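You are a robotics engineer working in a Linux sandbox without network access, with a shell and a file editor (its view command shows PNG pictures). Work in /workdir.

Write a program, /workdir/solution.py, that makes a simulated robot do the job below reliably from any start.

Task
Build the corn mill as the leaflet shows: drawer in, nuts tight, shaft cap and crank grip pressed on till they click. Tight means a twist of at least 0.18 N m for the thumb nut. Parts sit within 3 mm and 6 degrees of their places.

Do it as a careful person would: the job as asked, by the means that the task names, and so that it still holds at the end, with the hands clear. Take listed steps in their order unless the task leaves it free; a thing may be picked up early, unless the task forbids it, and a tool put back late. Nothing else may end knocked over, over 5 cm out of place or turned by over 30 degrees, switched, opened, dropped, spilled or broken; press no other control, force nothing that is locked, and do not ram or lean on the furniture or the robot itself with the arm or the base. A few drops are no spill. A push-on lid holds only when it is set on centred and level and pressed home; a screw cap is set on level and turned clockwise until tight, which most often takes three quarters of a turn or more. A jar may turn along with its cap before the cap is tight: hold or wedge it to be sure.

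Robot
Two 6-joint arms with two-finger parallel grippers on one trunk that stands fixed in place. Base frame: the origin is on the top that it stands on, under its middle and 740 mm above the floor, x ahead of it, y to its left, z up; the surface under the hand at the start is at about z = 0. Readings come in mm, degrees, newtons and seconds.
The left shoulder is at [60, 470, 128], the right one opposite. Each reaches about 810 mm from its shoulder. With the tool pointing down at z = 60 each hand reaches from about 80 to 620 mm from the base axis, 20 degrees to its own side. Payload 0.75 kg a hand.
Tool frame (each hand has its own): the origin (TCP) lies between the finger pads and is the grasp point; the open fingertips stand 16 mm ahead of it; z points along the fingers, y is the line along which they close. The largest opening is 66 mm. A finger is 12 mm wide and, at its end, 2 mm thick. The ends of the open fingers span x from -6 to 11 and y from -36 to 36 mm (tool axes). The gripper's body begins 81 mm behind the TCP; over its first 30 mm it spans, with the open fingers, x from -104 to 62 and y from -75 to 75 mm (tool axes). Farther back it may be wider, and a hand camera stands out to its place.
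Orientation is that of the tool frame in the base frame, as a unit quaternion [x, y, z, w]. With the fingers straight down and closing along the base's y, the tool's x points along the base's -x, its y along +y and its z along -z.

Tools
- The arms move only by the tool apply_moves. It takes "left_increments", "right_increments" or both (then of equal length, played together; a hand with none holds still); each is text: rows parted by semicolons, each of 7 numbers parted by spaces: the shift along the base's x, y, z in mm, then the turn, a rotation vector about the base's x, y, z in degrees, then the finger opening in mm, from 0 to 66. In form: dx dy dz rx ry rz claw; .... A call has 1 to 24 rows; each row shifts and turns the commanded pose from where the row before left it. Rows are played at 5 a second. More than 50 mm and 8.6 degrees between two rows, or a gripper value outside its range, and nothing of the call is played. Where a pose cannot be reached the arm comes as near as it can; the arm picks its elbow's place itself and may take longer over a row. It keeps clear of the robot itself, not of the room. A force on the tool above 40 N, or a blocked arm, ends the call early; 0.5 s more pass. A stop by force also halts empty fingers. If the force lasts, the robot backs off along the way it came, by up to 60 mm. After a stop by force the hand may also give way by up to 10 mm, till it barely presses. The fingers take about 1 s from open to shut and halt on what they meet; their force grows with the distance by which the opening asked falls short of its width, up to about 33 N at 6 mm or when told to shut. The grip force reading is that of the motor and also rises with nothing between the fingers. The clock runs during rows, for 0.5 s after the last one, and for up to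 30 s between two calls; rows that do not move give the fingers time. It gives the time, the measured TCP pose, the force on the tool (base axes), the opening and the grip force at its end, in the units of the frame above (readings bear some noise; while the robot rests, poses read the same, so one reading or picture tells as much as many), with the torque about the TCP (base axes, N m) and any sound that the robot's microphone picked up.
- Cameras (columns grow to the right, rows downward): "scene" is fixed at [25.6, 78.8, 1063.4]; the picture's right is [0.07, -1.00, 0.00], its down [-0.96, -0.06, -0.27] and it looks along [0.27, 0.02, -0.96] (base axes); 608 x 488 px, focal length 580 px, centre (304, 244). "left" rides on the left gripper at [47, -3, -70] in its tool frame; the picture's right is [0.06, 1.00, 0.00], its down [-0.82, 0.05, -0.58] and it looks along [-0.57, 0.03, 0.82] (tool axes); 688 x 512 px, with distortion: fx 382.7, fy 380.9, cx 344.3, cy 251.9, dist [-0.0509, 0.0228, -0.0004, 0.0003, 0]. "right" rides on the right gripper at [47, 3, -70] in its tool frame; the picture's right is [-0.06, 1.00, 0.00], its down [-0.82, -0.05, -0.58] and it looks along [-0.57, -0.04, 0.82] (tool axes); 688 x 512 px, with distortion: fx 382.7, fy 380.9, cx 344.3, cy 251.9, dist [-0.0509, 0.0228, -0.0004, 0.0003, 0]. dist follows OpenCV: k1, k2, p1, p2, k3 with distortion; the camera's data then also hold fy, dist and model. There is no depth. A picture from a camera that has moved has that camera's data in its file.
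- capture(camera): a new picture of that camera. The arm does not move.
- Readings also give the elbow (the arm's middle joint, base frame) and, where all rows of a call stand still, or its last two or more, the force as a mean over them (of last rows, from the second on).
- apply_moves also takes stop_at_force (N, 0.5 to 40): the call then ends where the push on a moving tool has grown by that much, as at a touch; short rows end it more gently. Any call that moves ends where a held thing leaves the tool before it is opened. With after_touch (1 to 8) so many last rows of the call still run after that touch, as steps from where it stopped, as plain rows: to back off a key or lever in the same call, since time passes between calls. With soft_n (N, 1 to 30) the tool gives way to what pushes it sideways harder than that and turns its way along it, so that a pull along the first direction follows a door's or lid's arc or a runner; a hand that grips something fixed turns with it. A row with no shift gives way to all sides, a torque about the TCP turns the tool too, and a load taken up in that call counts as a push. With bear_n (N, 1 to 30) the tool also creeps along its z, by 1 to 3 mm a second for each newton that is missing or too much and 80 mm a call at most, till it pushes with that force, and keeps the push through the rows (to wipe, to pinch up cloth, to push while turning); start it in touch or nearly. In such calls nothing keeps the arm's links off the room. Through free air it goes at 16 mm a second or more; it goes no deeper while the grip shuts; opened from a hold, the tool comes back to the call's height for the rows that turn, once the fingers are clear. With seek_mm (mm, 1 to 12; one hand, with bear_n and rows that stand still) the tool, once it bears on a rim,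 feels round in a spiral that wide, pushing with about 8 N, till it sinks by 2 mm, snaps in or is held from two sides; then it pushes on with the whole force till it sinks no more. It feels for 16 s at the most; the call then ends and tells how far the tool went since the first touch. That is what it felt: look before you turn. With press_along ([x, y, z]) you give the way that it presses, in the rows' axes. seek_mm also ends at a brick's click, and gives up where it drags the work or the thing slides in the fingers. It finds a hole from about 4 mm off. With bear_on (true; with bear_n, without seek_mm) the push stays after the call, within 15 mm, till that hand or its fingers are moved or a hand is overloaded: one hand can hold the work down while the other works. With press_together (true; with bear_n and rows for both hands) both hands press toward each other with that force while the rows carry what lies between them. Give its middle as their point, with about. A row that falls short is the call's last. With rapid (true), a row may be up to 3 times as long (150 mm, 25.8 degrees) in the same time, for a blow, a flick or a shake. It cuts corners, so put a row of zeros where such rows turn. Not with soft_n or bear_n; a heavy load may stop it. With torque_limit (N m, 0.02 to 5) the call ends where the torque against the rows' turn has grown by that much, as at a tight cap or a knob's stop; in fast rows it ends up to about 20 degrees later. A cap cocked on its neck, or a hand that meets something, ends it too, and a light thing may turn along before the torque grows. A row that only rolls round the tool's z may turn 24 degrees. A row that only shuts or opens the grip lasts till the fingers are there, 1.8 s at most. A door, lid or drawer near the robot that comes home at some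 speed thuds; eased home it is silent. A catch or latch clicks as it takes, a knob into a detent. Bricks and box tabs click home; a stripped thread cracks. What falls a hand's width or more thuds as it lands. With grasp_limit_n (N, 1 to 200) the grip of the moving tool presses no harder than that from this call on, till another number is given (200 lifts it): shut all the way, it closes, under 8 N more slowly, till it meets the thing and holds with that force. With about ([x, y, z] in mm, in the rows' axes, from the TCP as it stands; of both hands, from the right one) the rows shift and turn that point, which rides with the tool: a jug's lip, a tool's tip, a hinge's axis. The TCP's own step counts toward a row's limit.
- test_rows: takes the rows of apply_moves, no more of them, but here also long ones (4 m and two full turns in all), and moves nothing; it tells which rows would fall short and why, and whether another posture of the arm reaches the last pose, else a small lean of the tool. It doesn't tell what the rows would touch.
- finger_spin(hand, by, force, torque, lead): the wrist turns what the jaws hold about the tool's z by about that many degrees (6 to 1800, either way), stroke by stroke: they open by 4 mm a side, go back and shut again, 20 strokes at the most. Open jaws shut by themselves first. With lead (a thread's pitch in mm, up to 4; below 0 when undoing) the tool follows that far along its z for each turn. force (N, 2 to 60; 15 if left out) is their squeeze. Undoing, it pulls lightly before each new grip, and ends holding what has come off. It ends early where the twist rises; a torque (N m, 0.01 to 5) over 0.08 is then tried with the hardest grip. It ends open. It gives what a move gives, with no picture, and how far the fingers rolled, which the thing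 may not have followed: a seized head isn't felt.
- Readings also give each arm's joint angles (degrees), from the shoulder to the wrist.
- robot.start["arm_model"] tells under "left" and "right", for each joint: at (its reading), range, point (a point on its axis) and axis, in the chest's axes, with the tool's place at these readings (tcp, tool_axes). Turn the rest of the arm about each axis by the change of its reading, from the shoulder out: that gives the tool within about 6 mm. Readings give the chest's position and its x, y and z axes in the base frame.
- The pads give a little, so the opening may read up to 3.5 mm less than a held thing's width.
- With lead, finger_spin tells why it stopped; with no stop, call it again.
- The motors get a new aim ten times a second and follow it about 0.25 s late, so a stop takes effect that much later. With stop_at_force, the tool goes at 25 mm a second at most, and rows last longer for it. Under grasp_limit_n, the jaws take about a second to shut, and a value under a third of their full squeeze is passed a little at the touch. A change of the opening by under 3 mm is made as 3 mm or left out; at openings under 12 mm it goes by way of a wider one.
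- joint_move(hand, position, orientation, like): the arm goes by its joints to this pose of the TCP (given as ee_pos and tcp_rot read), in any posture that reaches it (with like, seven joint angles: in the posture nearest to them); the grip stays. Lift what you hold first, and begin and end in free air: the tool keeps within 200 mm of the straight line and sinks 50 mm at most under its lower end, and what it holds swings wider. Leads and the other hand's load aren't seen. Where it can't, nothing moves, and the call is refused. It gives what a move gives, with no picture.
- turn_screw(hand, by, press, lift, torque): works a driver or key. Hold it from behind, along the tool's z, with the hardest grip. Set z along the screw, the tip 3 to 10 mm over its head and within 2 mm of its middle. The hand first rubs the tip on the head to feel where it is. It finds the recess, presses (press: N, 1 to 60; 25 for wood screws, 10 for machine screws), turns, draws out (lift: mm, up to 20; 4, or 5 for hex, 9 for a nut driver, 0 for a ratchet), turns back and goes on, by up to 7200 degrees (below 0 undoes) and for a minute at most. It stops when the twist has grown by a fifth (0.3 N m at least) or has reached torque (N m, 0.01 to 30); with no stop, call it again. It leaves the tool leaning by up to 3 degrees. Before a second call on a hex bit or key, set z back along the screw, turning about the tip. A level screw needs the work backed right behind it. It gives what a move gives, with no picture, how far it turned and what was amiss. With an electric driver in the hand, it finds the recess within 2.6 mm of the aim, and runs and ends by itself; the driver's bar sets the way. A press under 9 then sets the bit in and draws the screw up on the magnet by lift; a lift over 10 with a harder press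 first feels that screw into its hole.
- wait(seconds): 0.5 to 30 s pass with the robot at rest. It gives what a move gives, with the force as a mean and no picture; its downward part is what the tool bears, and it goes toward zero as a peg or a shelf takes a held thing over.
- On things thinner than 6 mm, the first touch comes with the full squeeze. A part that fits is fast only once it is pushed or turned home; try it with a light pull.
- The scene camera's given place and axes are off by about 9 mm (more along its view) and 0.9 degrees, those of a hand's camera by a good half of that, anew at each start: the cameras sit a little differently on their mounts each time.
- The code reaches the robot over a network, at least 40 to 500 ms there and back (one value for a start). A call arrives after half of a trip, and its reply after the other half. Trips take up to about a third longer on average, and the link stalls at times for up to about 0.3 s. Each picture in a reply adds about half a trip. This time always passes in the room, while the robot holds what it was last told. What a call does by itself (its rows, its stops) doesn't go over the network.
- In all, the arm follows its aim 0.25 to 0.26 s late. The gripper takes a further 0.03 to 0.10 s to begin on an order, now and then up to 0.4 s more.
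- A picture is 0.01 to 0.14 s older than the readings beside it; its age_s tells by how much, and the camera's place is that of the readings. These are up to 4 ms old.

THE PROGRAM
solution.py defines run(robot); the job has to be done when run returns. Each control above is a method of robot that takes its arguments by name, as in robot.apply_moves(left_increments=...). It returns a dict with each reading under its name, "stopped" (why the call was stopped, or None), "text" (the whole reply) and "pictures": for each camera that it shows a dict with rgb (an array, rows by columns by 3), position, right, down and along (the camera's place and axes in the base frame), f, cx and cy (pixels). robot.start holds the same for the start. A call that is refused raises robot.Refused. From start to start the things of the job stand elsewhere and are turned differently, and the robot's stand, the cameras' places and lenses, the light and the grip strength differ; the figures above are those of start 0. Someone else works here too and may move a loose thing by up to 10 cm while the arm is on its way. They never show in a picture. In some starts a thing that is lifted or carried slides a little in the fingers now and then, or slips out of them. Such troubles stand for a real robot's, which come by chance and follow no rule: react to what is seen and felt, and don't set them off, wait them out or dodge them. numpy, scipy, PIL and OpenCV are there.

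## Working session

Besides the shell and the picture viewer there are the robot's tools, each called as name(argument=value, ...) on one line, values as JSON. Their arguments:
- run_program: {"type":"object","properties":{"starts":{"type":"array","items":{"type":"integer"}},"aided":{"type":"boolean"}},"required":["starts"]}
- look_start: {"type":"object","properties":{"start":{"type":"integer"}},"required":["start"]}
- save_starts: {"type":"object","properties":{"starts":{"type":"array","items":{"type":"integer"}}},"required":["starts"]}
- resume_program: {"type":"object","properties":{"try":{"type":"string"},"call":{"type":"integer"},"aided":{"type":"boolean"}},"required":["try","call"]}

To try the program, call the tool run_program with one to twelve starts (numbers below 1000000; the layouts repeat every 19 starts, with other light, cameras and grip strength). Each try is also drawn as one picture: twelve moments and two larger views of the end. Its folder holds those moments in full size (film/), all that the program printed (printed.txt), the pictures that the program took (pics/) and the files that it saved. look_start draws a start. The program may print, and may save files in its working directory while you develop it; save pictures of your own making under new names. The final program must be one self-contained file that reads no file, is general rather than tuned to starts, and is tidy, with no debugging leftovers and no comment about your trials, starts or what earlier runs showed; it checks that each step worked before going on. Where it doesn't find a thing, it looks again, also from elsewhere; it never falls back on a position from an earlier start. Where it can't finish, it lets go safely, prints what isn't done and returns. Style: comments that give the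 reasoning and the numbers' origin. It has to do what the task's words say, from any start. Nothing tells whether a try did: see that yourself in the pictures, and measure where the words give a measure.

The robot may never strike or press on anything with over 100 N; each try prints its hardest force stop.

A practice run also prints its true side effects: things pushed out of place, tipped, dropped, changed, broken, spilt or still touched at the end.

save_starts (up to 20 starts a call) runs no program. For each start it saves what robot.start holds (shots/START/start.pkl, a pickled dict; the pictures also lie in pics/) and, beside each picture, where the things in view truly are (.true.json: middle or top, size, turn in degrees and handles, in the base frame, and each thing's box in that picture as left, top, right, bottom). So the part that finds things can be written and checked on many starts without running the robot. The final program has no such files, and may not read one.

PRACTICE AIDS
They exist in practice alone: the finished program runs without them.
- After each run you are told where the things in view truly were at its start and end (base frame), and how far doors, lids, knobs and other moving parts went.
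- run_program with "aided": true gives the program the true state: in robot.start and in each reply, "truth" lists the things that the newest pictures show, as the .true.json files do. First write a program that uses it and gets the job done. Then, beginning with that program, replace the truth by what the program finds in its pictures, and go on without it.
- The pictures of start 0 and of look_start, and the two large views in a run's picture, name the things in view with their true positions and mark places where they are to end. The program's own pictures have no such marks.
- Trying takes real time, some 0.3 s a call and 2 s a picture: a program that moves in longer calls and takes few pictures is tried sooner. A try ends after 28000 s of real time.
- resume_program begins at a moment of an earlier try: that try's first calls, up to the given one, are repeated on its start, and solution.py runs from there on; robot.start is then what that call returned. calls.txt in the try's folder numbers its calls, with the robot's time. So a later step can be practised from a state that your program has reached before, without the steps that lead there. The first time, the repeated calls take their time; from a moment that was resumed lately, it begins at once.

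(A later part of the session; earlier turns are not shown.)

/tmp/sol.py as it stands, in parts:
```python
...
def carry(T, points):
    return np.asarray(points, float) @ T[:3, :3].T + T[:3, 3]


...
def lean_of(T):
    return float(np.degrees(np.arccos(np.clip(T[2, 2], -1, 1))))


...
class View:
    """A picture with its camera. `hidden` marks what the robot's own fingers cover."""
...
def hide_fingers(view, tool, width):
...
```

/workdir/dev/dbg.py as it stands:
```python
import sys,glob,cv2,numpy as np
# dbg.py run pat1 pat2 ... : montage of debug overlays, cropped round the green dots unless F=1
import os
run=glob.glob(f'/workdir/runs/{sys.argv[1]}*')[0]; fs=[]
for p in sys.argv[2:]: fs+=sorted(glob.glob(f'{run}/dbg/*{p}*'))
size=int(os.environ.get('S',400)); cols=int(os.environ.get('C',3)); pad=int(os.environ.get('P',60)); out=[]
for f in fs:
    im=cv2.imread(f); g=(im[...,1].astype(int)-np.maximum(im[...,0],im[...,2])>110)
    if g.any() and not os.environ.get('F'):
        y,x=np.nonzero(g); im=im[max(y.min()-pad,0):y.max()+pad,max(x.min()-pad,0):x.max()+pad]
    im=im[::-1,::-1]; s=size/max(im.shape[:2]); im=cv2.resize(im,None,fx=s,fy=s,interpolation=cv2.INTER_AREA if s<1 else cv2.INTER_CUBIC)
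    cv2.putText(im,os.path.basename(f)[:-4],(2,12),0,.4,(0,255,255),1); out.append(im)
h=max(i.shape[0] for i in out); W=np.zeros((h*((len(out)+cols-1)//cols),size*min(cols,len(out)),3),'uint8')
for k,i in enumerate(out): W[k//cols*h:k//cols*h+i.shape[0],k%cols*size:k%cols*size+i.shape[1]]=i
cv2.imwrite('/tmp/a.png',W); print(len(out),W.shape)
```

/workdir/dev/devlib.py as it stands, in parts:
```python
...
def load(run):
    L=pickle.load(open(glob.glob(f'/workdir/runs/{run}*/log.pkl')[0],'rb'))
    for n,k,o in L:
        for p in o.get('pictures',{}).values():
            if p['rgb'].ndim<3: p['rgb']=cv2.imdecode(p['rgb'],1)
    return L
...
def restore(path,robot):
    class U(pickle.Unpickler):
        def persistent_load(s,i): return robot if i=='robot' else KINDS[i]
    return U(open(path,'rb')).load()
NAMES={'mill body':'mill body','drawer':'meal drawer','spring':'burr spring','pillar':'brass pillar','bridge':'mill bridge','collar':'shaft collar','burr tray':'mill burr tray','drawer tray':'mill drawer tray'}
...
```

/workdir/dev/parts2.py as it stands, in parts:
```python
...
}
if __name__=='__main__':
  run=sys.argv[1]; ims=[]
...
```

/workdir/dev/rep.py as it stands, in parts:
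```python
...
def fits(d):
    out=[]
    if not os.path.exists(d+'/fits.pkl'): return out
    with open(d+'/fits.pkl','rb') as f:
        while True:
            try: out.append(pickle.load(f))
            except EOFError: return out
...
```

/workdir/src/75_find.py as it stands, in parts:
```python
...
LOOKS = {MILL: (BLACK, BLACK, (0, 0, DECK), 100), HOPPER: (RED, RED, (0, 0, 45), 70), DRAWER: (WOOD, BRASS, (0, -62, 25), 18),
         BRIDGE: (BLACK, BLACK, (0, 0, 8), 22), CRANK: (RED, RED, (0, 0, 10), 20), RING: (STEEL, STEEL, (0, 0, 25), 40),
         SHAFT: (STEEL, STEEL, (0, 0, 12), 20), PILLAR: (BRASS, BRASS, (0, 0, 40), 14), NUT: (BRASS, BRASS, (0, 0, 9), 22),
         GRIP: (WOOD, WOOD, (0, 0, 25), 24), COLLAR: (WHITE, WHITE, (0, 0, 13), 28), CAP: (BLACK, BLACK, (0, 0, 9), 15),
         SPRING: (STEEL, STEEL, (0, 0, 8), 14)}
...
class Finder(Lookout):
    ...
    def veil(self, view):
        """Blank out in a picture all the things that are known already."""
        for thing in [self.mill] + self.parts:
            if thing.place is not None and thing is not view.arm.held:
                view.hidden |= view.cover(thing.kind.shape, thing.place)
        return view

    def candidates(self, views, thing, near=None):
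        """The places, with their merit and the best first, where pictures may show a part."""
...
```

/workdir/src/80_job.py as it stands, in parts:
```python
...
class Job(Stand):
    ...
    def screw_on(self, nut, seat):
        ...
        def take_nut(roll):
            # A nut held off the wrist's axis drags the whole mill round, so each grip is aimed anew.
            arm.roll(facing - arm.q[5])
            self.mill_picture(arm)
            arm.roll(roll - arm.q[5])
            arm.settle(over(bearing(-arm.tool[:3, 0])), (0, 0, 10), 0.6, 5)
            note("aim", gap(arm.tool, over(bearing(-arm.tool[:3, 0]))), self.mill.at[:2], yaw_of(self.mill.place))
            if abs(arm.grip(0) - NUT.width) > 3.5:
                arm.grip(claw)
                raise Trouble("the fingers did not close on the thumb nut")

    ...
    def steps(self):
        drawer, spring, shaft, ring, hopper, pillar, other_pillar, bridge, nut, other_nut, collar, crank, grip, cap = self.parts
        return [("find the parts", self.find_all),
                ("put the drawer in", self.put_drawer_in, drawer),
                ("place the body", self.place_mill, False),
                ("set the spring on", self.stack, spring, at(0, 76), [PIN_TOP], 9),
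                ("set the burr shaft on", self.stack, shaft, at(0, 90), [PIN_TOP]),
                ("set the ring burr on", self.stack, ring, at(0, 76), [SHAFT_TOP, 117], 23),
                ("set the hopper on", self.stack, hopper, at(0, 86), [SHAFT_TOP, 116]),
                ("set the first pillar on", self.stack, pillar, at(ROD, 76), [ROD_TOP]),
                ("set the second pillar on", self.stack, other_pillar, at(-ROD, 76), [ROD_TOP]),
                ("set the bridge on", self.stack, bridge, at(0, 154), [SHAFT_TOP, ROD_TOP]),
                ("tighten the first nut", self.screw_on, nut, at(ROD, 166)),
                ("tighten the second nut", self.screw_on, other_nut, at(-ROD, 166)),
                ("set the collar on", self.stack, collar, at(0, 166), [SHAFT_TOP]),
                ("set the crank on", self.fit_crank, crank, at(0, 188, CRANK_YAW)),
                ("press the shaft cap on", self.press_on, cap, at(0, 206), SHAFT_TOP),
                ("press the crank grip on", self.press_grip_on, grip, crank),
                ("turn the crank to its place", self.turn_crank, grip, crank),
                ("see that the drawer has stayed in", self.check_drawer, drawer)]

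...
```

View /tmp/a.png

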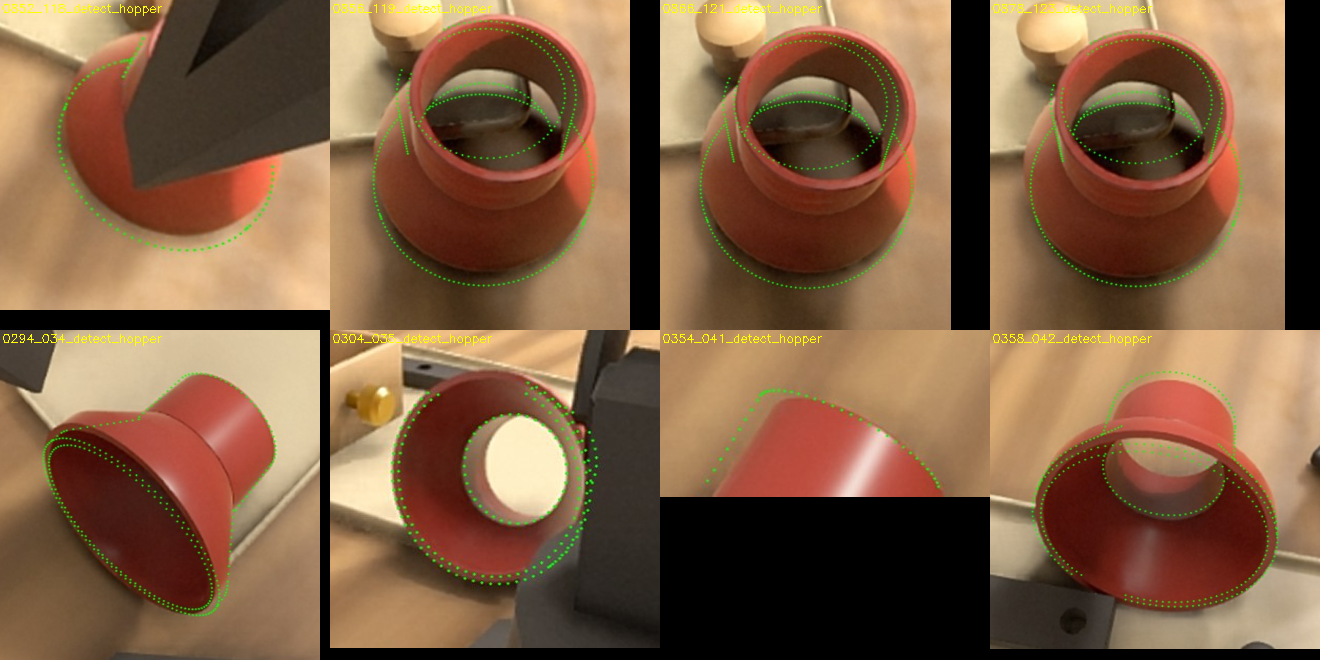

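```bash
cd /workdir; sed -n 236,262p runs/026_start45/notes.txt | cut -c1-130; echo ...; sed -n 286,330p runs/026_start45/notes.txt | grep -v "detect" | cut -c1-130;  sed -n 397,426p runs/026_start45/notes.txt | cut -c1-130; echo; sed -n 146,189p runs/026_start47/notes.txt | cut -c1-130; sed -n 67,73p runs/026_start47/notes.txt | cut -c1-130
```

```text
891 put 1.29 [1.2 0.9 9.4]
897 sight burr shaft 0.60 69 [-0.2 -0.7 -0.0 -0.0 -0.1 -0.0] 0.20
909 FELL burr shaft [334.0 -75.0 15.0] tilt 90 yaw 91.00 [-1.0, 31.0]
909 == STATE fell burr shaft 909 t 1743.10
913 detect burr shaft False [10, 315, -14, 95] [-2, 355, -141, 95] [-3, 330, -124, 95]
920 detect burr shaft True [-10, 315, -17, 95] [-12, 323, -40, 95] [-26, 318, -47, 95]
926 detect burr shaft True [-22, 384, -127, 95] [-23, 334, -122, 95] [-24, 324, -128, 95]
931 detect burr shaft False [-1, 325, -108, 95] [-2, 400, -139, 95] [-2, 315, -13, 95]
936 detect burr shaft True [-3, 355, -134, 95] [-7, 354, -147, 95] [-22, 366, -126, 95]
940 detect burr shaft True [-22, 430, -125, 95] [-30, 411, -161, 95] [-32, 402, -141, 95]
944 detect burr shaft False [1, 314, -11, 95] [-6, 395, 183, 95] [-8, 345, -133, 95]
951 detect burr shaft True [-10, 315, -17, 95] [-21, 310, -31, 95] [-24, 330, -33, 95]
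957 detect burr shaft True [-15, 384, 191, 95] [-17, 367, 190, 95] [-17, 394, 192, 95]
961 detect burr shaft False [-9, 521, 340, 95] [-9, 518, 230, 95] [-10, 518, 219, 95]
965 detect burr shaft True [-10, 522, 305, 95] [-14, 522, 350, 95] [-16, 517, 311, 95]
969 detect burr shaft True [-4, 525, 231, 95] [-7, 527, 261, 95] [-19, 504, 260, 95]
974 detect burr shaft False [-3, 525, 232, 95] [-5, 488, 258, 95] [-5, 516, 303, 95]
979 detect burr shaft True [-10, 527, 247, 95] [-12, 526, 180, 95] [-18, 513, 231, 95]
985 detect burr shaft True [-20, 521, 278, 95] [-21, 492, 288, 95] [-25, 503, 259, 95]
989 detect burr shaft False [3, 316, -14, 95] [-6, 393, 190, 95] [-8, 377, -116, 95]
994 detect burr shaft True [-3, 313, -10, 95] [-16, 314, -30, 95] [-19, 307, -18, 95]
999 detect burr shaft True [-17, 341, 189, 95] [-18, 417, 194, 95] [-21, 363, 191, 95]
1004 detect burr shaft False [0, 277, 218, 95] [-6, 338, 191, 95] [-7, 376, 191, 95]
1009 detect burr shaft True [-12, 298, 235, 95] [-15, 281, 238, 95] [-16, 275, 225, 95]
1013 detect burr shaft True [-17, 335, 198, 95] [-19, 337, 208, 95] [-21, 297, 187, 95]
1017 detect burr shaft False [-7, 332, 379, 95] [-8, 301, 237, 95] [-9, 462, 256, 95]
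1021 detect burr shaft True [-12, 355, 393, 95] [-15, 362, 380, 95] [-17, 337, 392, 95]
...
1322 TROUBLE not found on the table: burr shaft
1632 detect burr shaft False [-7, 290, 11, 95] [-7, 335, -126, 95] [-8, 493, -238, 95]
1635 detect burr shaft True [-17, 292, 7, 95] [-19, 281, -8, 95] [-21, 270, -2, 95]
1640 detect burr shaft True [-25, 350, -127, 95] [-26, 338, -128, 95] [-28, 325, -132, 95]
1647 detect burr shaft False [0, 387, -127, 95] [-2, 331, -127, 95] [-3, 311, 227, 0]
1654 detect burr shaft True [-25, 425, -125, 95] [-31, 354, -131, 95] [-32, 418, -137, 95]
1658 detect burr shaft True [-18, 353, -124, 95] [-21, 348, -128, 95] [-23, 319, -148, 95]
1662 detect burr shaft False [-3, 294, 5, 95] [-6, 383, 193, 95] [-6, 394, 184, 95]
1665 detect burr shaft True [-18, 292, 8, 95] [-20, 281, -7, 95] [-26, 273, 0, 95]
1669 detect burr shaft True [-13, 356, 190, 95] [-14, 335, 189, 95] [-16, 377, 184, 95]
1673 detect burr shaft False [-1, 292, 9, 95] [-2, 507, -250, 95] [-5, 497, -211, 95]
1676 detect burr shaft True [3, 292, 7, 95] [-16, 281, -7, 95] [-26, 266, 22, 95]
1676 righting burr shaft left 332.91 [95.4 0.0 0.0 95.4]
1676 righting burr shaft right 70.07 [95.4 35.0 53.0 7.4]
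1679 sight burr shaft 0.56 72 [-0.9 0.1 -0.0 0.0 -0.0 0.3] 0.75
1693 held burr shaft 0.78 64 9.00 [-0.9 -0.2 -0.8 0.2 -0.6 0.4]
1698 put 0.54 [-1.5 -4.7 8.0]
1707 detect burr shaft False [0, 428, -286, 95] [0, 428, -275, 95] [-7, 494, -238, 95]
1712 detect burr shaft True [-26, 420, -305, 95] [-27, 402, -277, 95] [-28, 405, -283, 95]
1716 detect burr shaft True [-23, 506, -200, 95] [-24, 510, -259, 95] [-25, 484, -190, 95]
1720 detect burr shaft False [-6, 395, 186, 95] [-6, 418, 197, 95] [-7, 386, 194, 95]
1725 detect burr shaft True [-17, 389, 192, 95] [-21, 425, 194, 95] [-24, 412, 200, 95]
1729 detect burr shaft True [-17, 364, 190, 95] [-19, 352, 190, 95] [-19, 338, 189, 95]
1733 detect burr shaft False [0, 343, -108, 95] [-1, 337, -128, 95] [-1, 384, -121, 95]
1740 detect burr shaft True [-26, 384, -127, 95] [-26, 360, -127, 95] [-30, 336, -128, 95]
1748 detect burr shaft True [-33, 372, -135, 95] [-37, 405, -126, 95] [-37, 348, -135, 95]
1753 detect burr shaft False [-3, 508, 285, 95] [-4, 286, -3, 0] [-7, 515, 299, 95]
1758 detect burr shaft True [-4, 525, 240, 95] [-4, 525, 271, 95] [-4, 525, 259, 95]
1760 detect burr shaft True [4, 286, -8, 0] [-43, 285, 6, 95] [-45, 258, 19, 95]
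1761 STOOD burr shaft [285.0 -4.0 63.0] tilt 0 yaw 136.00 [0.0, 126.0]
1764 sight burr shaft 0.52 63 [-0.4 6.2 0.1 -0.1 0.1 -0.0] 0.24

403 put 0.13 [6.6 11.9 12.9]
409 sight burr shaft 0.68 80 [-1.3 -1.0 0.0 -0.1 0.1 -0.0] 0.20
420 FELL burr shaft [371.0 -69.0 16.0] tilt 90 yaw -130.00 [-3.0, 35.0]
420 == STATE fell burr shaft 420 t 842.20
424 detect burr shaft False [2, 325, -25, 95] [-12, 165, -104, 0] [-12, 347, -86, 0]
431 detect burr shaft True [13, 326, -25, 95] [-15, 335, -49, 95] [-17, 327, -17, 95]
431 righting burr shaft left inf False
431 righting burr shaft right 81.94 [95.4 43.0 52.4 0.0]
433 sight burr shaft 0.45 48 [-10.0 -7.4 0.0 -0.0 0.0 5.6] 0.68
449 held burr shaft 0.35 28 9.20 [0.6 0.4 0.3 0.0 0.3 0.1]
455 put -0.24 [2.3 1.9 8.4]
464 detect burr shaft False [-9, 345, -83, 0] [-9, 319, -78, 0] [-13, 163, -101, 0]
469 detect burr shaft True [-15, 359, -81, 95] [-15, 373, -80, 95] [-17, 381, -74, 95]
473 detect burr shaft True [-12, 280, -82, 95] [-13, 303, -73, 95] [-14, 312, -82, 95]
480 detect burr shaft False [0, 346, -76, 0] [-2, 340, -72, 95] [-4, 286, 14, 0]
487 detect burr shaft True [-16, 358, -80, 95] [-16, 381, -74, 95] [-18, 330, -81, 95]
494 detect burr shaft True [-7, 286, 7, 0] [-22, 289, 5, 95] [-23, 286, 22, 95]
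500 detect burr shaft False [-6, 348, 223, 95] [-8, 348, 246, 95] [-10, 482, -276, 95]
505 detect burr shaft True [-22, 338, 241, 95] [-24, 317, 235, 95] [-26, 325, 237, 95]
509 detect burr shaft True [-22, 331, 238, 95] [-22, 295, 242, 95] [-23, 306, 242, 95]
513 detect burr shaft False [-3, 465, 236, 95] [-7, 464, 223, 95] [-8, 478, 348, 95]
517 detect burr shaft True [-3, 473, 279, 95] [-9, 467, 252, 95] [-10, 472, 240, 95]
521 detect burr shaft True [-3, 467, 345, 95] [-13, 465, 328, 95] [-15, 439, 316, 95]
525 detect burr shaft False [-5, 185, -238, 95] [-5, 62, 11, 95] [-6, 71, -6, 95]
530 detect burr shaft True [-19, 188, -220, 95] [-21, 180, -235, 95] [-22, 180, -215, 95]
538 detect burr shaft True [-5, 66, 1, 95] [-7, 64, 3, 95] [-11, 56, 4, 95]
543 detect burr shaft False [-1, 285, 14, 0] [-8, 288, 1, 95] [-14, 323, -272, 95]
550 detect burr shaft True
556 detect burr shaft False [-5, 310, -82, 95] [-5, 347, -74, 95] [-7, -57, 30, 95]
560 detect burr shaft True [-10, 327, -72, 95] [-11, 278, -74, 95] [-13, 301, -73, 95]
566 detect burr shaft True [-19, 381, -71, 95] [-22, 333, -82, 95] [-23, 343, -72, 95]
571 detect burr shaft False [-3, 479, 563, 95] [-4, 441, 322, 95] [-4, 480, 587, 95]
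575 detect burr shaft True [-17, 469, 535, 95] [-22, 481, 567, 95] [-24, 477, 553, 95]
581 detect burr shaft True [-9, 435, 310, 95] [-11, 446, 329, 95] [-12, 449, 339, 95]
586 detect burr shaft False [-10, 259, -532, 95] [-10, 260, -521, 95] [-12, 342, -452, 95]
590 detect burr shaft True [-21, 251, -557, 95] [-22, 239, -544, 95] [-23, 254, -532, 95]
595 detect burr shaft False [-1, 476, 582, 95] [-1, 477, 568, 95] [-5, 464, 569, 95]
599 detect burr shaft True [-17, 471, 568, 95] [-17, 477, 557, 95] [-17, 469, 578, 95]
603 detect burr shaft True [-1, 470, 422, 95] [-2, 462, 450, 95] [-4, 470, 466, 95]
607 detect burr shaft False [0, 464, 317, 95] [-1, 340, 301, 95] [-5, 480, 248, 95]
611 detect burr shaft True [0, 468, 351, 95] [-5, 449, 321, 95] [-6, 455, 276, 95]
611 righting burr shaft left inf False
611 TROUBLE the fallen burr shaft cannot be taken
611 righting burr shaft left inf False
140 FELL collar [313.0 -94.0 15.0] tilt 180 yaw 104.00 [4.0, 26.0]
140 == STATE fell collar 140 t 294.30
144 detect collar False [32, 314, -89, 0] [8, 302, -78, 89] [-1, 310, -73, 89]
149 detect collar True [24, 314, -90, 0] [-4, 314, -84, 89] [-5, 309, -102, 89]
152 sight collar 0.34 43 [0.1 0.7 -0.1 -0.0 0.0 0.0] 0.45
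152 TROUBLE the collar is no longer where it was
156 detect collar False [24, 313, -90, 0] [3, 302, -86, 89] [0, 427, -264, 89]
```

```bash
cd /workdir; S=330 C=4 python3 dev/dbg.py 026_start45 0913_ 0920_ 1676_ 1760_; cp /tmp/a.png /tmp/b.png;  S=330 C=4 python3 dev/dbg.py 026_start47 0431_1 0494_ 0611_ 0152_; python3 -c "
import cv2,numpy as np
cv2.imwrite('/tmp/a.png',np.vstack([cv2.imread('/tmp/b.png')[:330],cv2.imread('/tmp/a.png')[:330]]))"
```

```text
4 (330, 1320, 3)
3 (330, 990, 3)Traceback (most recent call last):
  File "<string>", line 3, in <module>
    cv2.imwrite('/tmp/a.png',np.vstack([cv2.imread('/tmp/b.png')[:330],cv2.imread('/tmp/a.png')[:330]]))
                             ~~~~~~~~~^^^^^^^^^^^^^^^^^^^^^^^^^^^^^^^^^^^^^^^^^^^^^^^^^^^^^^^^^^^^^^^^^
    return _nx.concatenate(arrs, 0, dtype=dtype, casting=casting)
           ~~~~~~~~~~~~~~~^^^^^^^^^^^^^^^^^^^^^^^^^^^^^^^^^^^^^^^
ValueError: all the input array dimensions except for the concatenation axis must match exactly, but along dimension 1, the array at index 0 has size 1320 and the array at index 1 has size 990
```

View /tmp/a.png

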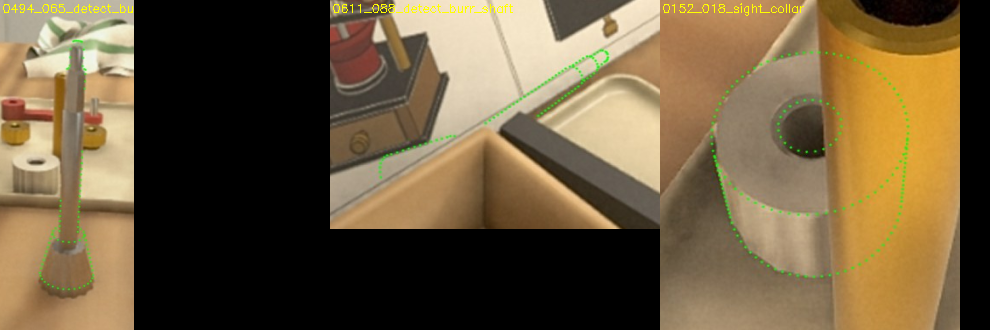

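View /tmp/b.png

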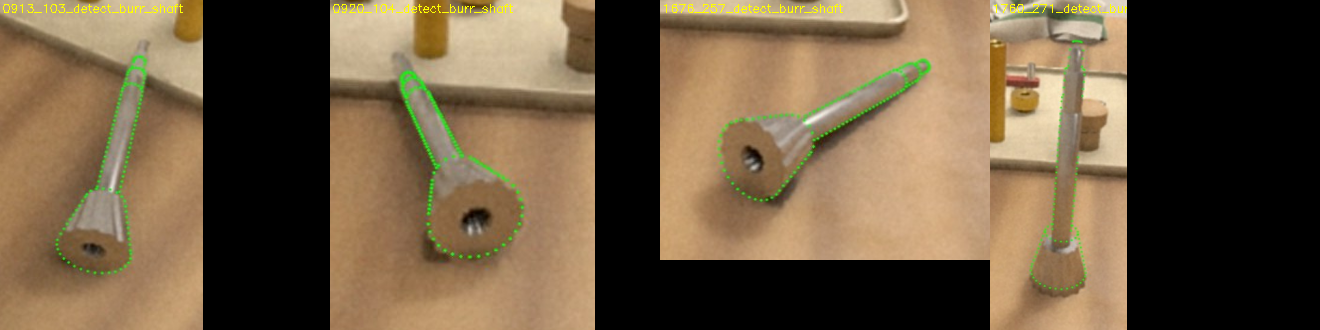

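```bash
cd /workdir; cp -r src /tmp/src_before7; grep -l "## DROP" runs/*/notes.txt; grep -c "TROUBLE the .* slipped\|no longer" runs/02[0-6]*/notes.txt | grep -v ":0"; cat src/60_survey.py | sed -n 1,108p; cat dev/ed.py; free -m; du -sh runs
```

```text
runs/026_start45/notes.txt
runs/026_start46/notes.txt
runs/026_start47/notes.txt
runs/026_start48/notes.txt
runs/020_start2/notes.txt:1
runs/024_start29/notes.txt:1
runs/024_start31/notes.txt:2
runs/024_start32/notes.txt:2
runs/024_start34/notes.txt:2
runs/024_start36/notes.txt:1
runs/025_start37/notes.txt:1
runs/025_start39/notes.txt:1
runs/025_start40/notes.txt:7
runs/025_start41/notes.txt:1
runs/025_start42/notes.txt:1
runs/025_start43/notes.txt:1
runs/026_start45/notes.txt:1
runs/026_start46/notes.txt:2
runs/026_start47/notes.txt:7
runs/026_start56/notes.txt:1
runs/026_start60/notes.txt:1


# ------------------------------------------------------------------------------------ calibration

# How far the readings may be off: the six joints (degrees), then the camera's place on the hand.
ERROR_DOUBT = np.array([1.5, 0.8, 1.0, 4.0, 2.0, 3.5, 1.5, 1.0, 1.5, 0.5, 0.5, 0.6])
# What is left of a hand's pose error once those are known (play and flex), mm and degrees.
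LEFT_OVER = np.array([0.4, 0.4, 0.4, 0.1, 0.1, 0.1])


def lever(arm):
    """How a step of a rigid thing at one point shows at another, `arm` away."""
    M = np.eye(6)
    M[:3, 3:] = -np.radians(np.cross(np.eye(3), arm))
    return M


class Mark:
    """A thing that stands still on a level top, at a known height, and serves as a landmark."""

    def __init__(self, place, height=0.0):
        self.place, self.height = place, height


class Survey:
    """Finds the arms' reading errors together with the landmarks' places: a landmark has to come
    out level, on the table and at one place from wherever either hand sees it."""

    def __init__(self, arms):
        self.arms, self.marks, self.sightings = list(arms), [], []
        self.doubt = np.diag(np.tile(ERROR_DOUBT, 2) ** 2)

    def slope(self, arm, q, point):
        """How something seen at a point moves with that arm's errors."""
        T, joints, _ = arm.chain.forward(q + arm.errors[:6])
        return lever(point - T[:3, 3]) @ np.c_[joints, np.kron(np.eye(2), T[:3, :3])]

    def unsure(self, arm, point):
        """The covariance of the pose that this arm's camera would now give for a thing at point."""
        k = 12 * self.arms.index(arm)
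        slope, move = self.slope(arm, arm.q, point), lever(point - arm.tool[:3, 3])
        return slope @ self.doubt[k:k + 12, k:k + 12] @ slope.T + move @ np.diag(LEFT_OVER ** 2) @ move.T

    def add(self, view, mark, found):
        if mark not in self.marks:
            self.marks.append(mark)
        move = lever(found.place[:3, 3] - view.tool[:3, 3])
        weight = np.linalg.inv(np.linalg.inv(found.known + 1e-6 * np.eye(6)) + move @ np.diag(LEFT_OVER ** 2) @ move.T)
        self.sightings.append((view.arm, view.q, inverse(view.tool) @ found.place, weight, mark))
        for _ in range(3):
            self.improve()

    def improve(self):
        size = 24 + 6 * len(self.marks)
        prior = np.r_[np.tile(ERROR_DOUBT, 2), np.tile([300, 300, 0.3, 0.08, 0.08, 300], len(self.marks))] ** -2.0
        now = np.concatenate([a.errors for a in self.arms] + [
            np.r_[0, 0, m.place[2, 3] - m.height, swing(UP, m.place[:3, 2])] for m in self.marks])
        normal, pull = np.diag(prior), prior * now
        for arm, q, relative, weight, mark in self.sightings:
            seen = arm.truly(q) @ relative
            miss, slope = gap(seen, mark.place), np.zeros((6, size))
            a, m = 12 * self.arms.index(arm), 24 + 6 * self.marks.index(mark)
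            slope[:, a:a + 12], slope[:, m:m + 6] = self.slope(arm, q, seen[:3, 3]), -np.eye(6)
            # A sighting that fits much worse than it should counts for less.
            weight = weight / max(1.0, np.sqrt(miss @ weight @ miss) / 4)
            normal += slope.T @ weight @ slope
            pull += slope.T @ weight @ miss
        self.doubt = np.linalg.inv(normal)
        step = -self.doubt @ pull
        for k, arm in enumerate(self.arms):
            arm.errors = arm.errors + step[12 * k:12 * k + 12]
        for k, mark in enumerate(self.marks):
            mark.place = nudged(mark.place, step[24 + 6 * k:30 + 6 * k])


def snap(arm):
    """A picture from a hand's camera, placed by that arm's corrected pose."""
    picture = arm.robot.capture(camera=arm.hand)["pictures"][arm.hand]
    if arm.mount is None:
        arm.mount = find_mount(arm, picture)
    view = View(picture, arm.tool @ arm.mount)
    view.arm, view.q, view.tool = arm, arm.q, arm.tool
    hide_fingers(view, view.tool, arm.width)
    return view


def find_mount(arm, picture):
    """The camera's place on the hand, from where it sees the fingers. It is given least well
    along its view, so that depth is searched."""
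    given = inverse(arm.read) @ View(picture).place
    view, shape = View(picture, given), fingers(arm.width)
    tries = [slide(view, shape, pose(at=given[:3, 2] * depth), 12, blur=2) for depth in range(-18, 19, 4)]
    found = fit([view], shape, np.eye(4), [6, 6, 6, 0.3, 0.3, 0.3], start=max(tries, key=lambda t: t[1])[0])
    return inverse(found.place) @ given


def lock_on(view, shape, core, guess, doubt, reach, behind=(), good=0.7):
    """Fit a big shape whose pose is known only roughly: first its core is slid over the picture,
    under a few leans, since the camera itself may lean by some degrees more than is read."""
    best = Fit(guess)
    for lean in ((0, 0), (4, 0), (-4, 0), (0, 4), (0, -4)):
        leaned = nudged(guess, np.r_[0, 0, 0, lean, 0], guess[:3, 3] + DECK * UP)
        start = slide(view, core, leaned, reach, behind, (-6, 0, 6), 2)[0]
        found = fit([view], shape, guess, doubt, behind, (12, 10, 8, 5, 3, 2), start, 7)
        best = max(best, found, key=lambda f: f.share)
        if best.share > good:
            break
    return fit([view], shape, guess, doubt, behind, (3, 2), best.place)
def sub(f,a,b):
    f='/workdir/src/'+[n for n in __import__('os').listdir('/workdir/src') if n.startswith(str(f)) and n.endswith('.py')][0]
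    s=open(f).read(); assert s.count(a)==1,(f,s.count(a),a); open(f,'w').write(s.replace(a,b))
def between(f,a,b,new):
    f='/workdir/src/'+[n for n in __import__('os').listdir('/workdir/src') if n.startswith(str(f)) and n.endswith('.py')][0]
    s=open(f).read(); i=s.index(a); j=s.index(b,i+1) if b else len(s); open(f,'w').write(s[:i]+new+s[j:])
               total        used        free      shared  buff/cache   available
Mem:            3984         328        3660          13         233        3655
Swap:              0           0           0
5.4G	runs
```

```bash
cd /workdir; cat src/10_geom.py | sed -n 8,87p; sed -n '/^class Shape/,$p' src/20_solids.py; sed -n '/^class Lathe/,/^class Prism/p' src/20_solids.py
```

```text
# ------------------------------------------------------------------------------------------ poses
# Lengths are in mm and angles in degrees. A pose is a 4 x 4 matrix.

UP = np.array([0.0, 0.0, 1.0])


def pose(rot=None, at=(0, 0, 0)):
    T = np.eye(4)
    if rot is not None:
        T[:3, :3] = rot
    T[:3, 3] = at
    return T


def turn(rotvec):
    return Rotation.from_rotvec(np.asarray(rotvec, float), degrees=True).as_matrix()


def rotvec(rot):
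    return Rotation.from_matrix(rot[:3, :3]).as_rotvec(degrees=True)


def upright(x, y, z=0.0, yaw=0.0):
    return pose(turn([0, 0, yaw]), (x, y, z))


def inverse(T):
    return pose(T[:3, :3].T, -T[:3, :3].T @ T[:3, 3])


def carry(T, points):
    return np.asarray(points, float) @ T[:3, :3].T + T[:3, 3]


def shifted(T, by):
    return pose(T[:3, :3], T[:3, 3] + np.asarray(by, float))


def nudged(T, step, about=None):
    """T shifted by step[:3] and turned by step[3:] about a point (its origin if none is given)."""
    about = T[:3, 3] if about is None else about
    rot = turn(step[3:])
    return pose(rot @ T[:3, :3], rot @ (T[:3, 3] - about) + about + step[:3])


def gap(A, B):
    """The step that takes pose B to pose A."""
    return np.r_[A[:3, 3] - B[:3, 3], rotvec(A[:3, :3] @ B[:3, :3].T)]


def unit(v):
    v = np.asarray(v, float)
    return v / (np.linalg.norm(v, axis=-1, keepdims=True) + 1e-12)


def wrap(angle, period=360.0):
    return (angle + period / 2) % period - period / 2


def bearing(v):
    return float(np.degrees(np.arctan2(v[1], v[0])))


def heading(angle):
    return np.array([np.cos(np.radians(angle)), np.sin(np.radians(angle)), 0.0])


def yaw_of(T):
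    return bearing(T[:3, 0])


def lean_of(T):
    return float(np.degrees(np.arccos(np.clip(T[2, 2], -1, 1))))


def swing(a, b):
    """The shortest rotation vector that takes direction a to direction b."""
    a, b = unit(a), unit(b)
    return unit(np.cross(a, b)) * np.degrees(np.arccos(np.clip(a @ b, -1, 1)))

class Shape:
    """A rigid set of solids. Another shape can be one of them, at a given place."""

    def __init__(self, solids, place=None, weight=1.0, hides=True):
        self.solids, self.weight, self.hides = list(solids), weight, hides
        self.place = np.eye(4) if place is None else place

    def at(self, place, weight=1.0):
        return Shape([self], place, weight)

    def edges(self, eye, step):
        eye = carry(inverse(self.place), eye)
        p, t, w = (np.concatenate(part) for part in zip(*(s.edges(eye, step) for s in self.solids)))
        return carry(self.place, p), t @ self.place[:3, :3].T, w * self.weight

    def blocks(self, points, rays):
        points, rays = carry(inverse(self.place), points), rays @ self.place[:3, :3]
        return np.any([s.blocks(points, rays) for s in self.solids], axis=0) & self.hides

class Lathe:
    """A turned solid. Its profile of (radius, height[, crease]) runs from the bottom round the
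    outside to the top. A corner counts where it forms the outline, and elsewhere as much as its
    crease value says; one with a negative value never counts."""

    def __init__(self, profile, place=None, weight=1.0):
        self.rz = np.array([p[:2] for p in profile], float)
        self.crease = [p[2] if len(p) > 2 else 0.0 for p in profile]
        self.place = np.eye(4) if place is None else place
        self.weight = weight
        run = unit(np.diff(self.rz, axis=0))
        self.normal = np.c_[run[:, 1], -run[:, 0]]

    def edges(self, eye, step):
        eye = carry(inverse(self.place), eye)
        far, side = np.hypot(eye[0], eye[1]), np.arctan2(eye[1], eye[0])
        out = []
        for k, (r, z) in enumerate(self.rz):
            if r <= 0 or self.crease[k] < 0:
                continue
            a = 2 * np.pi * spread(2 * np.pi * r, step, 16)
            faces = [n[0] * (far * np.cos(a - side) - r) + n[1] * (eye[2] - z) > 0
                     for n in self.normal[[max(k - 1, 0), min(k, len(self.normal) - 1)]]]
            w = np.where(faces[0] != faces[1], 1.0, np.where(faces[0], self.crease[k], 0.0))
            out.append(np.c_[r * np.cos(a), r * np.sin(a), z + 0 * a, -np.sin(a), np.cos(a), 0 * a, w])
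        for (r0, z0), (r1, z1), n in zip(self.rz, self.rz[1:], self.normal):
            cosine = (n[0] * r0 + n[1] * (z0 - eye[2])) / (n[0] * far + 1e-9)
            if n[0] > 0.2 and abs(cosine) < 1 and z1 - z0 > 2:
                s = spread(np.hypot(r1 - r0, z1 - z0), step)[:, None]
                for a in side + np.arccos(cosine) * np.array([-1, 1]):
                    p, q = (np.array([r * np.cos(a), r * np.sin(a), z]) for r, z in ((r0, z0), (r1, z1)))
                    out.append(np.c_[p + s * (q - p), np.tile(unit(q - p), (len(s), 1)), np.ones(len(s))])
        out = np.vstack(out)
        return carry(self.place, out[:, :3]), out[:, 3:6] @ self.place[:3, :3].T, out[:, 6] * self.weight

    def blocks(self, points, rays):
        p = carry(inverse(self.place), points)[:, :, None]
        d = (rays @ self.place[:3, :3])[:, :, None]
        # The walls are sunk a little, so that a ray that grazes them passes.
        r0, z0 = (self.rz[:-1] - 0.05 * self.normal).T
        r1, z1 = (self.rz[1:] - 0.05 * self.normal).T
        z1 = np.where(np.abs(z1 - z0) < 1e-3, z0 + 1e-3, z1)
        slope = (r1 - r0) / (z1 - z0)
        here, grows = r0 + slope * (p[:, 2] - z0), slope * d[:, 2]
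        a = d[:, 0] ** 2 + d[:, 1] ** 2 - grows ** 2
        b = p[:, 0] * d[:, 0] + p[:, 1] * d[:, 1] - here * grows
        c = p[:, 0] ** 2 + p[:, 1] ** 2 - here ** 2
        root = b * b - a * c
        hit = np.zeros(len(points), bool)
        for sign in (-1, 1):
            t = (-b + sign * np.sqrt(np.abs(root))) / (a + 1e-12)
            along = (p[:, 2] + t * d[:, 2] - z0) / (z1 - z0)
            hit |= ((root > 0) & (t > 0.4) & (along >= 0) & (along <= 1)).any(axis=1)
        return hit


class Prism:
```

```bash
cd /workdir; cat > dev/mkbench.py <<'E'
"""cases for the finder: views, state, truth"""
from rep import *
import collections
cases=[]
for d in sorted(sum((glob.glob(f'/workdir/runs/{r}*') for r in sys.argv[2:]),[])):
    if not os.path.exists(d+'/log.pkl'): continue
    F=fits(d); L=pickle.load(open(d+'/log.pkl','rb')); states=sorted(int(f.split('_')[-1][:-4]) for f in glob.glob(d+'/state_*.pkl'))
    snaps=[]; cnt=collections.Counter()
    for f in F:
        if f['name']=='snap': snaps.append(f)
        elif f['name'].startswith('detect'):
            st=[s for s in states if s<=f['n']]
            vs=[s for s in snaps[-2:] if s['hand']==f['hand'] and f['n']-s['n']<9]; snaps=[]
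            if not st or not vs: continue
            name=f['name'][7:]; tr=[t for s in vs for t in L[s['i']][2].get('truth',[]) if t['name']==NAMES.get(name,name)]
            key=(name,tuple(sorted({tuple(np.round(np.array(t['centre'])/10)) for t in tr})),f['args'][0]); cnt[key]+=1
            if cnt[key]>(4 if tr else 7): continue
            cases.append(dict(run=os.path.basename(d),n=f['n'],name=name,close=f['args'][0],found=f['found'],old=f['args'][1:],truth=tr,state=f'{d}/state_{st[-1]}.pkl',
                views=[dict(s,pic=L[s['i']][2]['pictures'][s['hand']]) for s in vs]))
    print(d,len(cases))
pickle.dump(cases,open(sys.argv[1],'wb'))
E
cat > dev/bench.py <<'E'
from rep import *
import multiprocessing as mp
class Dummy: pass
def setup(c):
    job=restore(c['state'],Dummy()); ts=[t for t in job.parts if t.kind.name==c['name']]; thing=next((t for t in ts if t.place is None),None)
    if thing is None: return None,None,None,None
    views=[]
    for s in c['views']:
        p=dict(s['pic']); p['rgb']=cv2.imdecode(p['rgb'],1); v=View(p,s['place']); v.tool=s['tool']; v.arm=job.left if s['hand']=='left' else job.right; hide_fingers(v,v.tool,s['width']); views.append(job.veil(v))
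    return job,thing,views,carry(c['found'][0],LOOKS[thing.kind][2]) if c['close'] else None
MID={'crank':(39,0,12)}
def judge(c,kind,T):
    mid=carry(T,MID.get(kind.name,(0,0,kind.height/2))); best=(999,0,0)
    for t in c['truth']:
        tilt=t['tilt']; l=lean_of(T)
        if kind.name in('spring','pillar','ring burr','thumb nut','collar','bridge'): tilt,l=min(tilt,180-tilt),min(l,180-l)
        best=min(best,(np.linalg.norm(mid-t['centre']),l-tilt,tilt))
    return best
def one(k):
    c=CASES[k]; job,thing,views,near=setup(c)
    if job is None: return None
    t0=time.time(); W=job.candidates(views,thing,near)
    return dict(k=k,t=time.time()-t0,W=[(m,T,judge(c,thing.kind,T)) for m,T in W])
devlib.note=lambda *a,**k:None
CASES=pickle.load(open(os.environ.get('B','/workdir/dev/bench.pkl'),'rb'))
def report(R,verbose):
    import collections; S=collections.defaultdict(lambda:[[],[],0,[]])
    for r in R:
        c=CASES[r['k']]; good=[w for w in r['W'] if w[2][0]<13 and abs(w[2][1])<20]; bad=[w for w in r['W'] if w[2][0]>30]
        s=S[c['name'],c['close']]
        if good: s[0].append(good[0][0] if good[0] is r['W'][0] else good[0][0]+1e-6); s[3].append(good[0][2][0])
        elif c['truth']: s[2]+=1
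        if bad: s[1].append(bad[0][0])
        if verbose: print(r['k'],c['run'][-2:],c['n'],c['name'],int(c['close']),'T' if c['truth'] else '-',' '.join(f'{100*m:.0f}:d{j[0]:.0f}/{j[1]:.0f}' for m,T,j in r['W'][:3]),'tilt',[t['tilt'] for t in c['truth']][:2])
    for k in sorted(S):
        s=S[k]; print(k[0],int(k[1]),'true',sorted(int(100*x) for x in s[0])[:12],f'n{len(s[0])}','missed',s[2],'false',sorted(int(100*x) for x in s[1])[-4:],'err',np.round(np.sort(s[3])[-3:]))
    print('time',np.mean([r['t'] for r in R]))
if __name__=='__main__':
    names=[a for a in sys.argv[1:] if a!='-v']; ks=[k for k,c in enumerate(CASES) if not names or c['name'] in names]
    with mp.Pool(2) as p: R=[r for r in p.map(one,ks,1) if r]
    pickle.dump(R,open('/tmp/R.pkl','wb')); report(R,'-v' in sys.argv)
E
cd dev; python3 mkbench.py /workdir/dev/bench.pkl 026_start45 026_start46 026_start47 026_start48; time OMP_NUM_THREADS=1 python3 bench.py
```

```text
/workdir/runs/026_start45 65
/workdir/runs/026_start46 109
/workdir/runs/026_start47 164
/workdir/runs/026_start48 191
Still running in the background as job /tmp/bash_jobs.1000/d72c0377510a (pid 7836).
```

```bash
J=/tmp/bash_jobs.1000/d72c0377510a; cat $J/rc $J/stdout $J/stderr; ps aux --sort=-%cpu | head -5 | cut -c1-160
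```

```text
0
/workdir/runs/026_start45 65
/workdir/runs/026_start46 109
/workdir/runs/026_start47 164
/workdir/runs/026_start48 191
bridge 0 true [24, 41, 46, 48] n4 missed 0 false [-16, 2, 4, 9] err [2. 4. 6.]
bridge 1 true [21, 25, 46, 48] n4 missed 0 false [-21, 0] err [2. 4. 6.]
burr shaft 0 true [-25, -18, -13, -12, -10, -4, -4, -2, -1, 1, 2, 10] n13 missed 5 false [-1, 0, 0, 0] err [7. 7. 9.]
burr shaft 1 true [-17, -15, -10, -7, -3, 29] n6 missed 12 false [-15, -14, -13, -9] err [ 6.  9. 12.]
collar 0 true [24, 24, 25, 32, 35] n5 missed 0 false [-2, 0, 0, 32] err [4. 4. 5.]
collar 1 true [20, 24, 24, 24, 24] n5 missed 0 false [-29, -28, -24, 37] err [4. 4. 4.]
crank 0 true [14, 21, 23, 24, 25, 28, 29] n7 missed 0 false [-9, 0, 22, 31] err [3. 3. 3.]
crank 1 true [12, 16, 18, 21, 22, 23, 26] n7 missed 0 false [-27, -5, 13, 29] err [3. 4. 4.]
crank grip 0 true [-9, -5, 0, 15, 25, 26] n6 missed 0 false [-9, -3, -3, 19] err [4. 6. 7.]
crank grip 1 true [-9, 6, 8, 9, 18, 27] n6 missed 1 false [-25, -20, -19, 17] err [3. 3. 8.]
hopper 0 true [-10, -7, -4, 28, 32] n5 missed 1 false [23, 24, 25, 27] err [7. 8. 9.]
hopper 1 true [-15, -11, -10, -7, 29, 34] n6 missed 0 false [19, 23, 24, 26] err [8. 9. 9.]
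pillar 0 true [1, 23, 37, 40, 43] n5 missed 0 false [-23, -23, 22, 35] err [3. 4. 7.]
pillar 1 true [1, 18, 19, 40, 42] n5 missed 0 false [-29, -27, 32, 37] err [3. 4. 4.]
ring burr 0 true [29, 31, 40] n3 missed 0 false [-8, -2, 1, 5] err [3. 3. 5.]
ring burr 1 true [20, 25, 32] n3 missed 0 false [-28, -18, -12, 1] err [3. 3. 6.]
shaft cap 0 true [9, 21, 41, 49, 49] n5 missed 1 false [-17, -15] err [3. 3. 4.]
shaft cap 1 true [21, 40, 46, 46, 49] n5 missed 1 false [0] err [3. 3. 4.]
spring 0 true [12, 13, 17, 20, 41, 41, 45] n7 missed 0 false [1, 2, 3, 36] err [3. 5. 5.]
spring 1 true [14, 16, 16, 19, 21, 21, 25] n7 missed 0 false [20] err [3. 3. 4.]
thumb nut 0 true [31, 36] n2 missed 0 false [-29, 5] err [2. 2.]
thumb nut 1 true [18, 20] n2 missed 0 false [15] err [2. 3.]
time 7.413766228963459

real	11m47.573s
user	23m6.069s
sys	0m13.830s
USER       PID %CPU %MEM    VSZ   RSS TTY      STAT START   TIME COMMAND
root         1  0.3  0.3  66140 13908 ?        S<Ll 05:14   2:28 /process_api --firecracker-init --addr 0.0.0.0:2024 --max-ws-buffer-size 32768 --block-local-co
root      7970  0.1  0.0      0     0 ?        I    18:23   0:00 [kdamond.0]
root      7084  0.0  0.0      0     0 ?        I    16:05   0:01 [kworker/0:2-events]
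```

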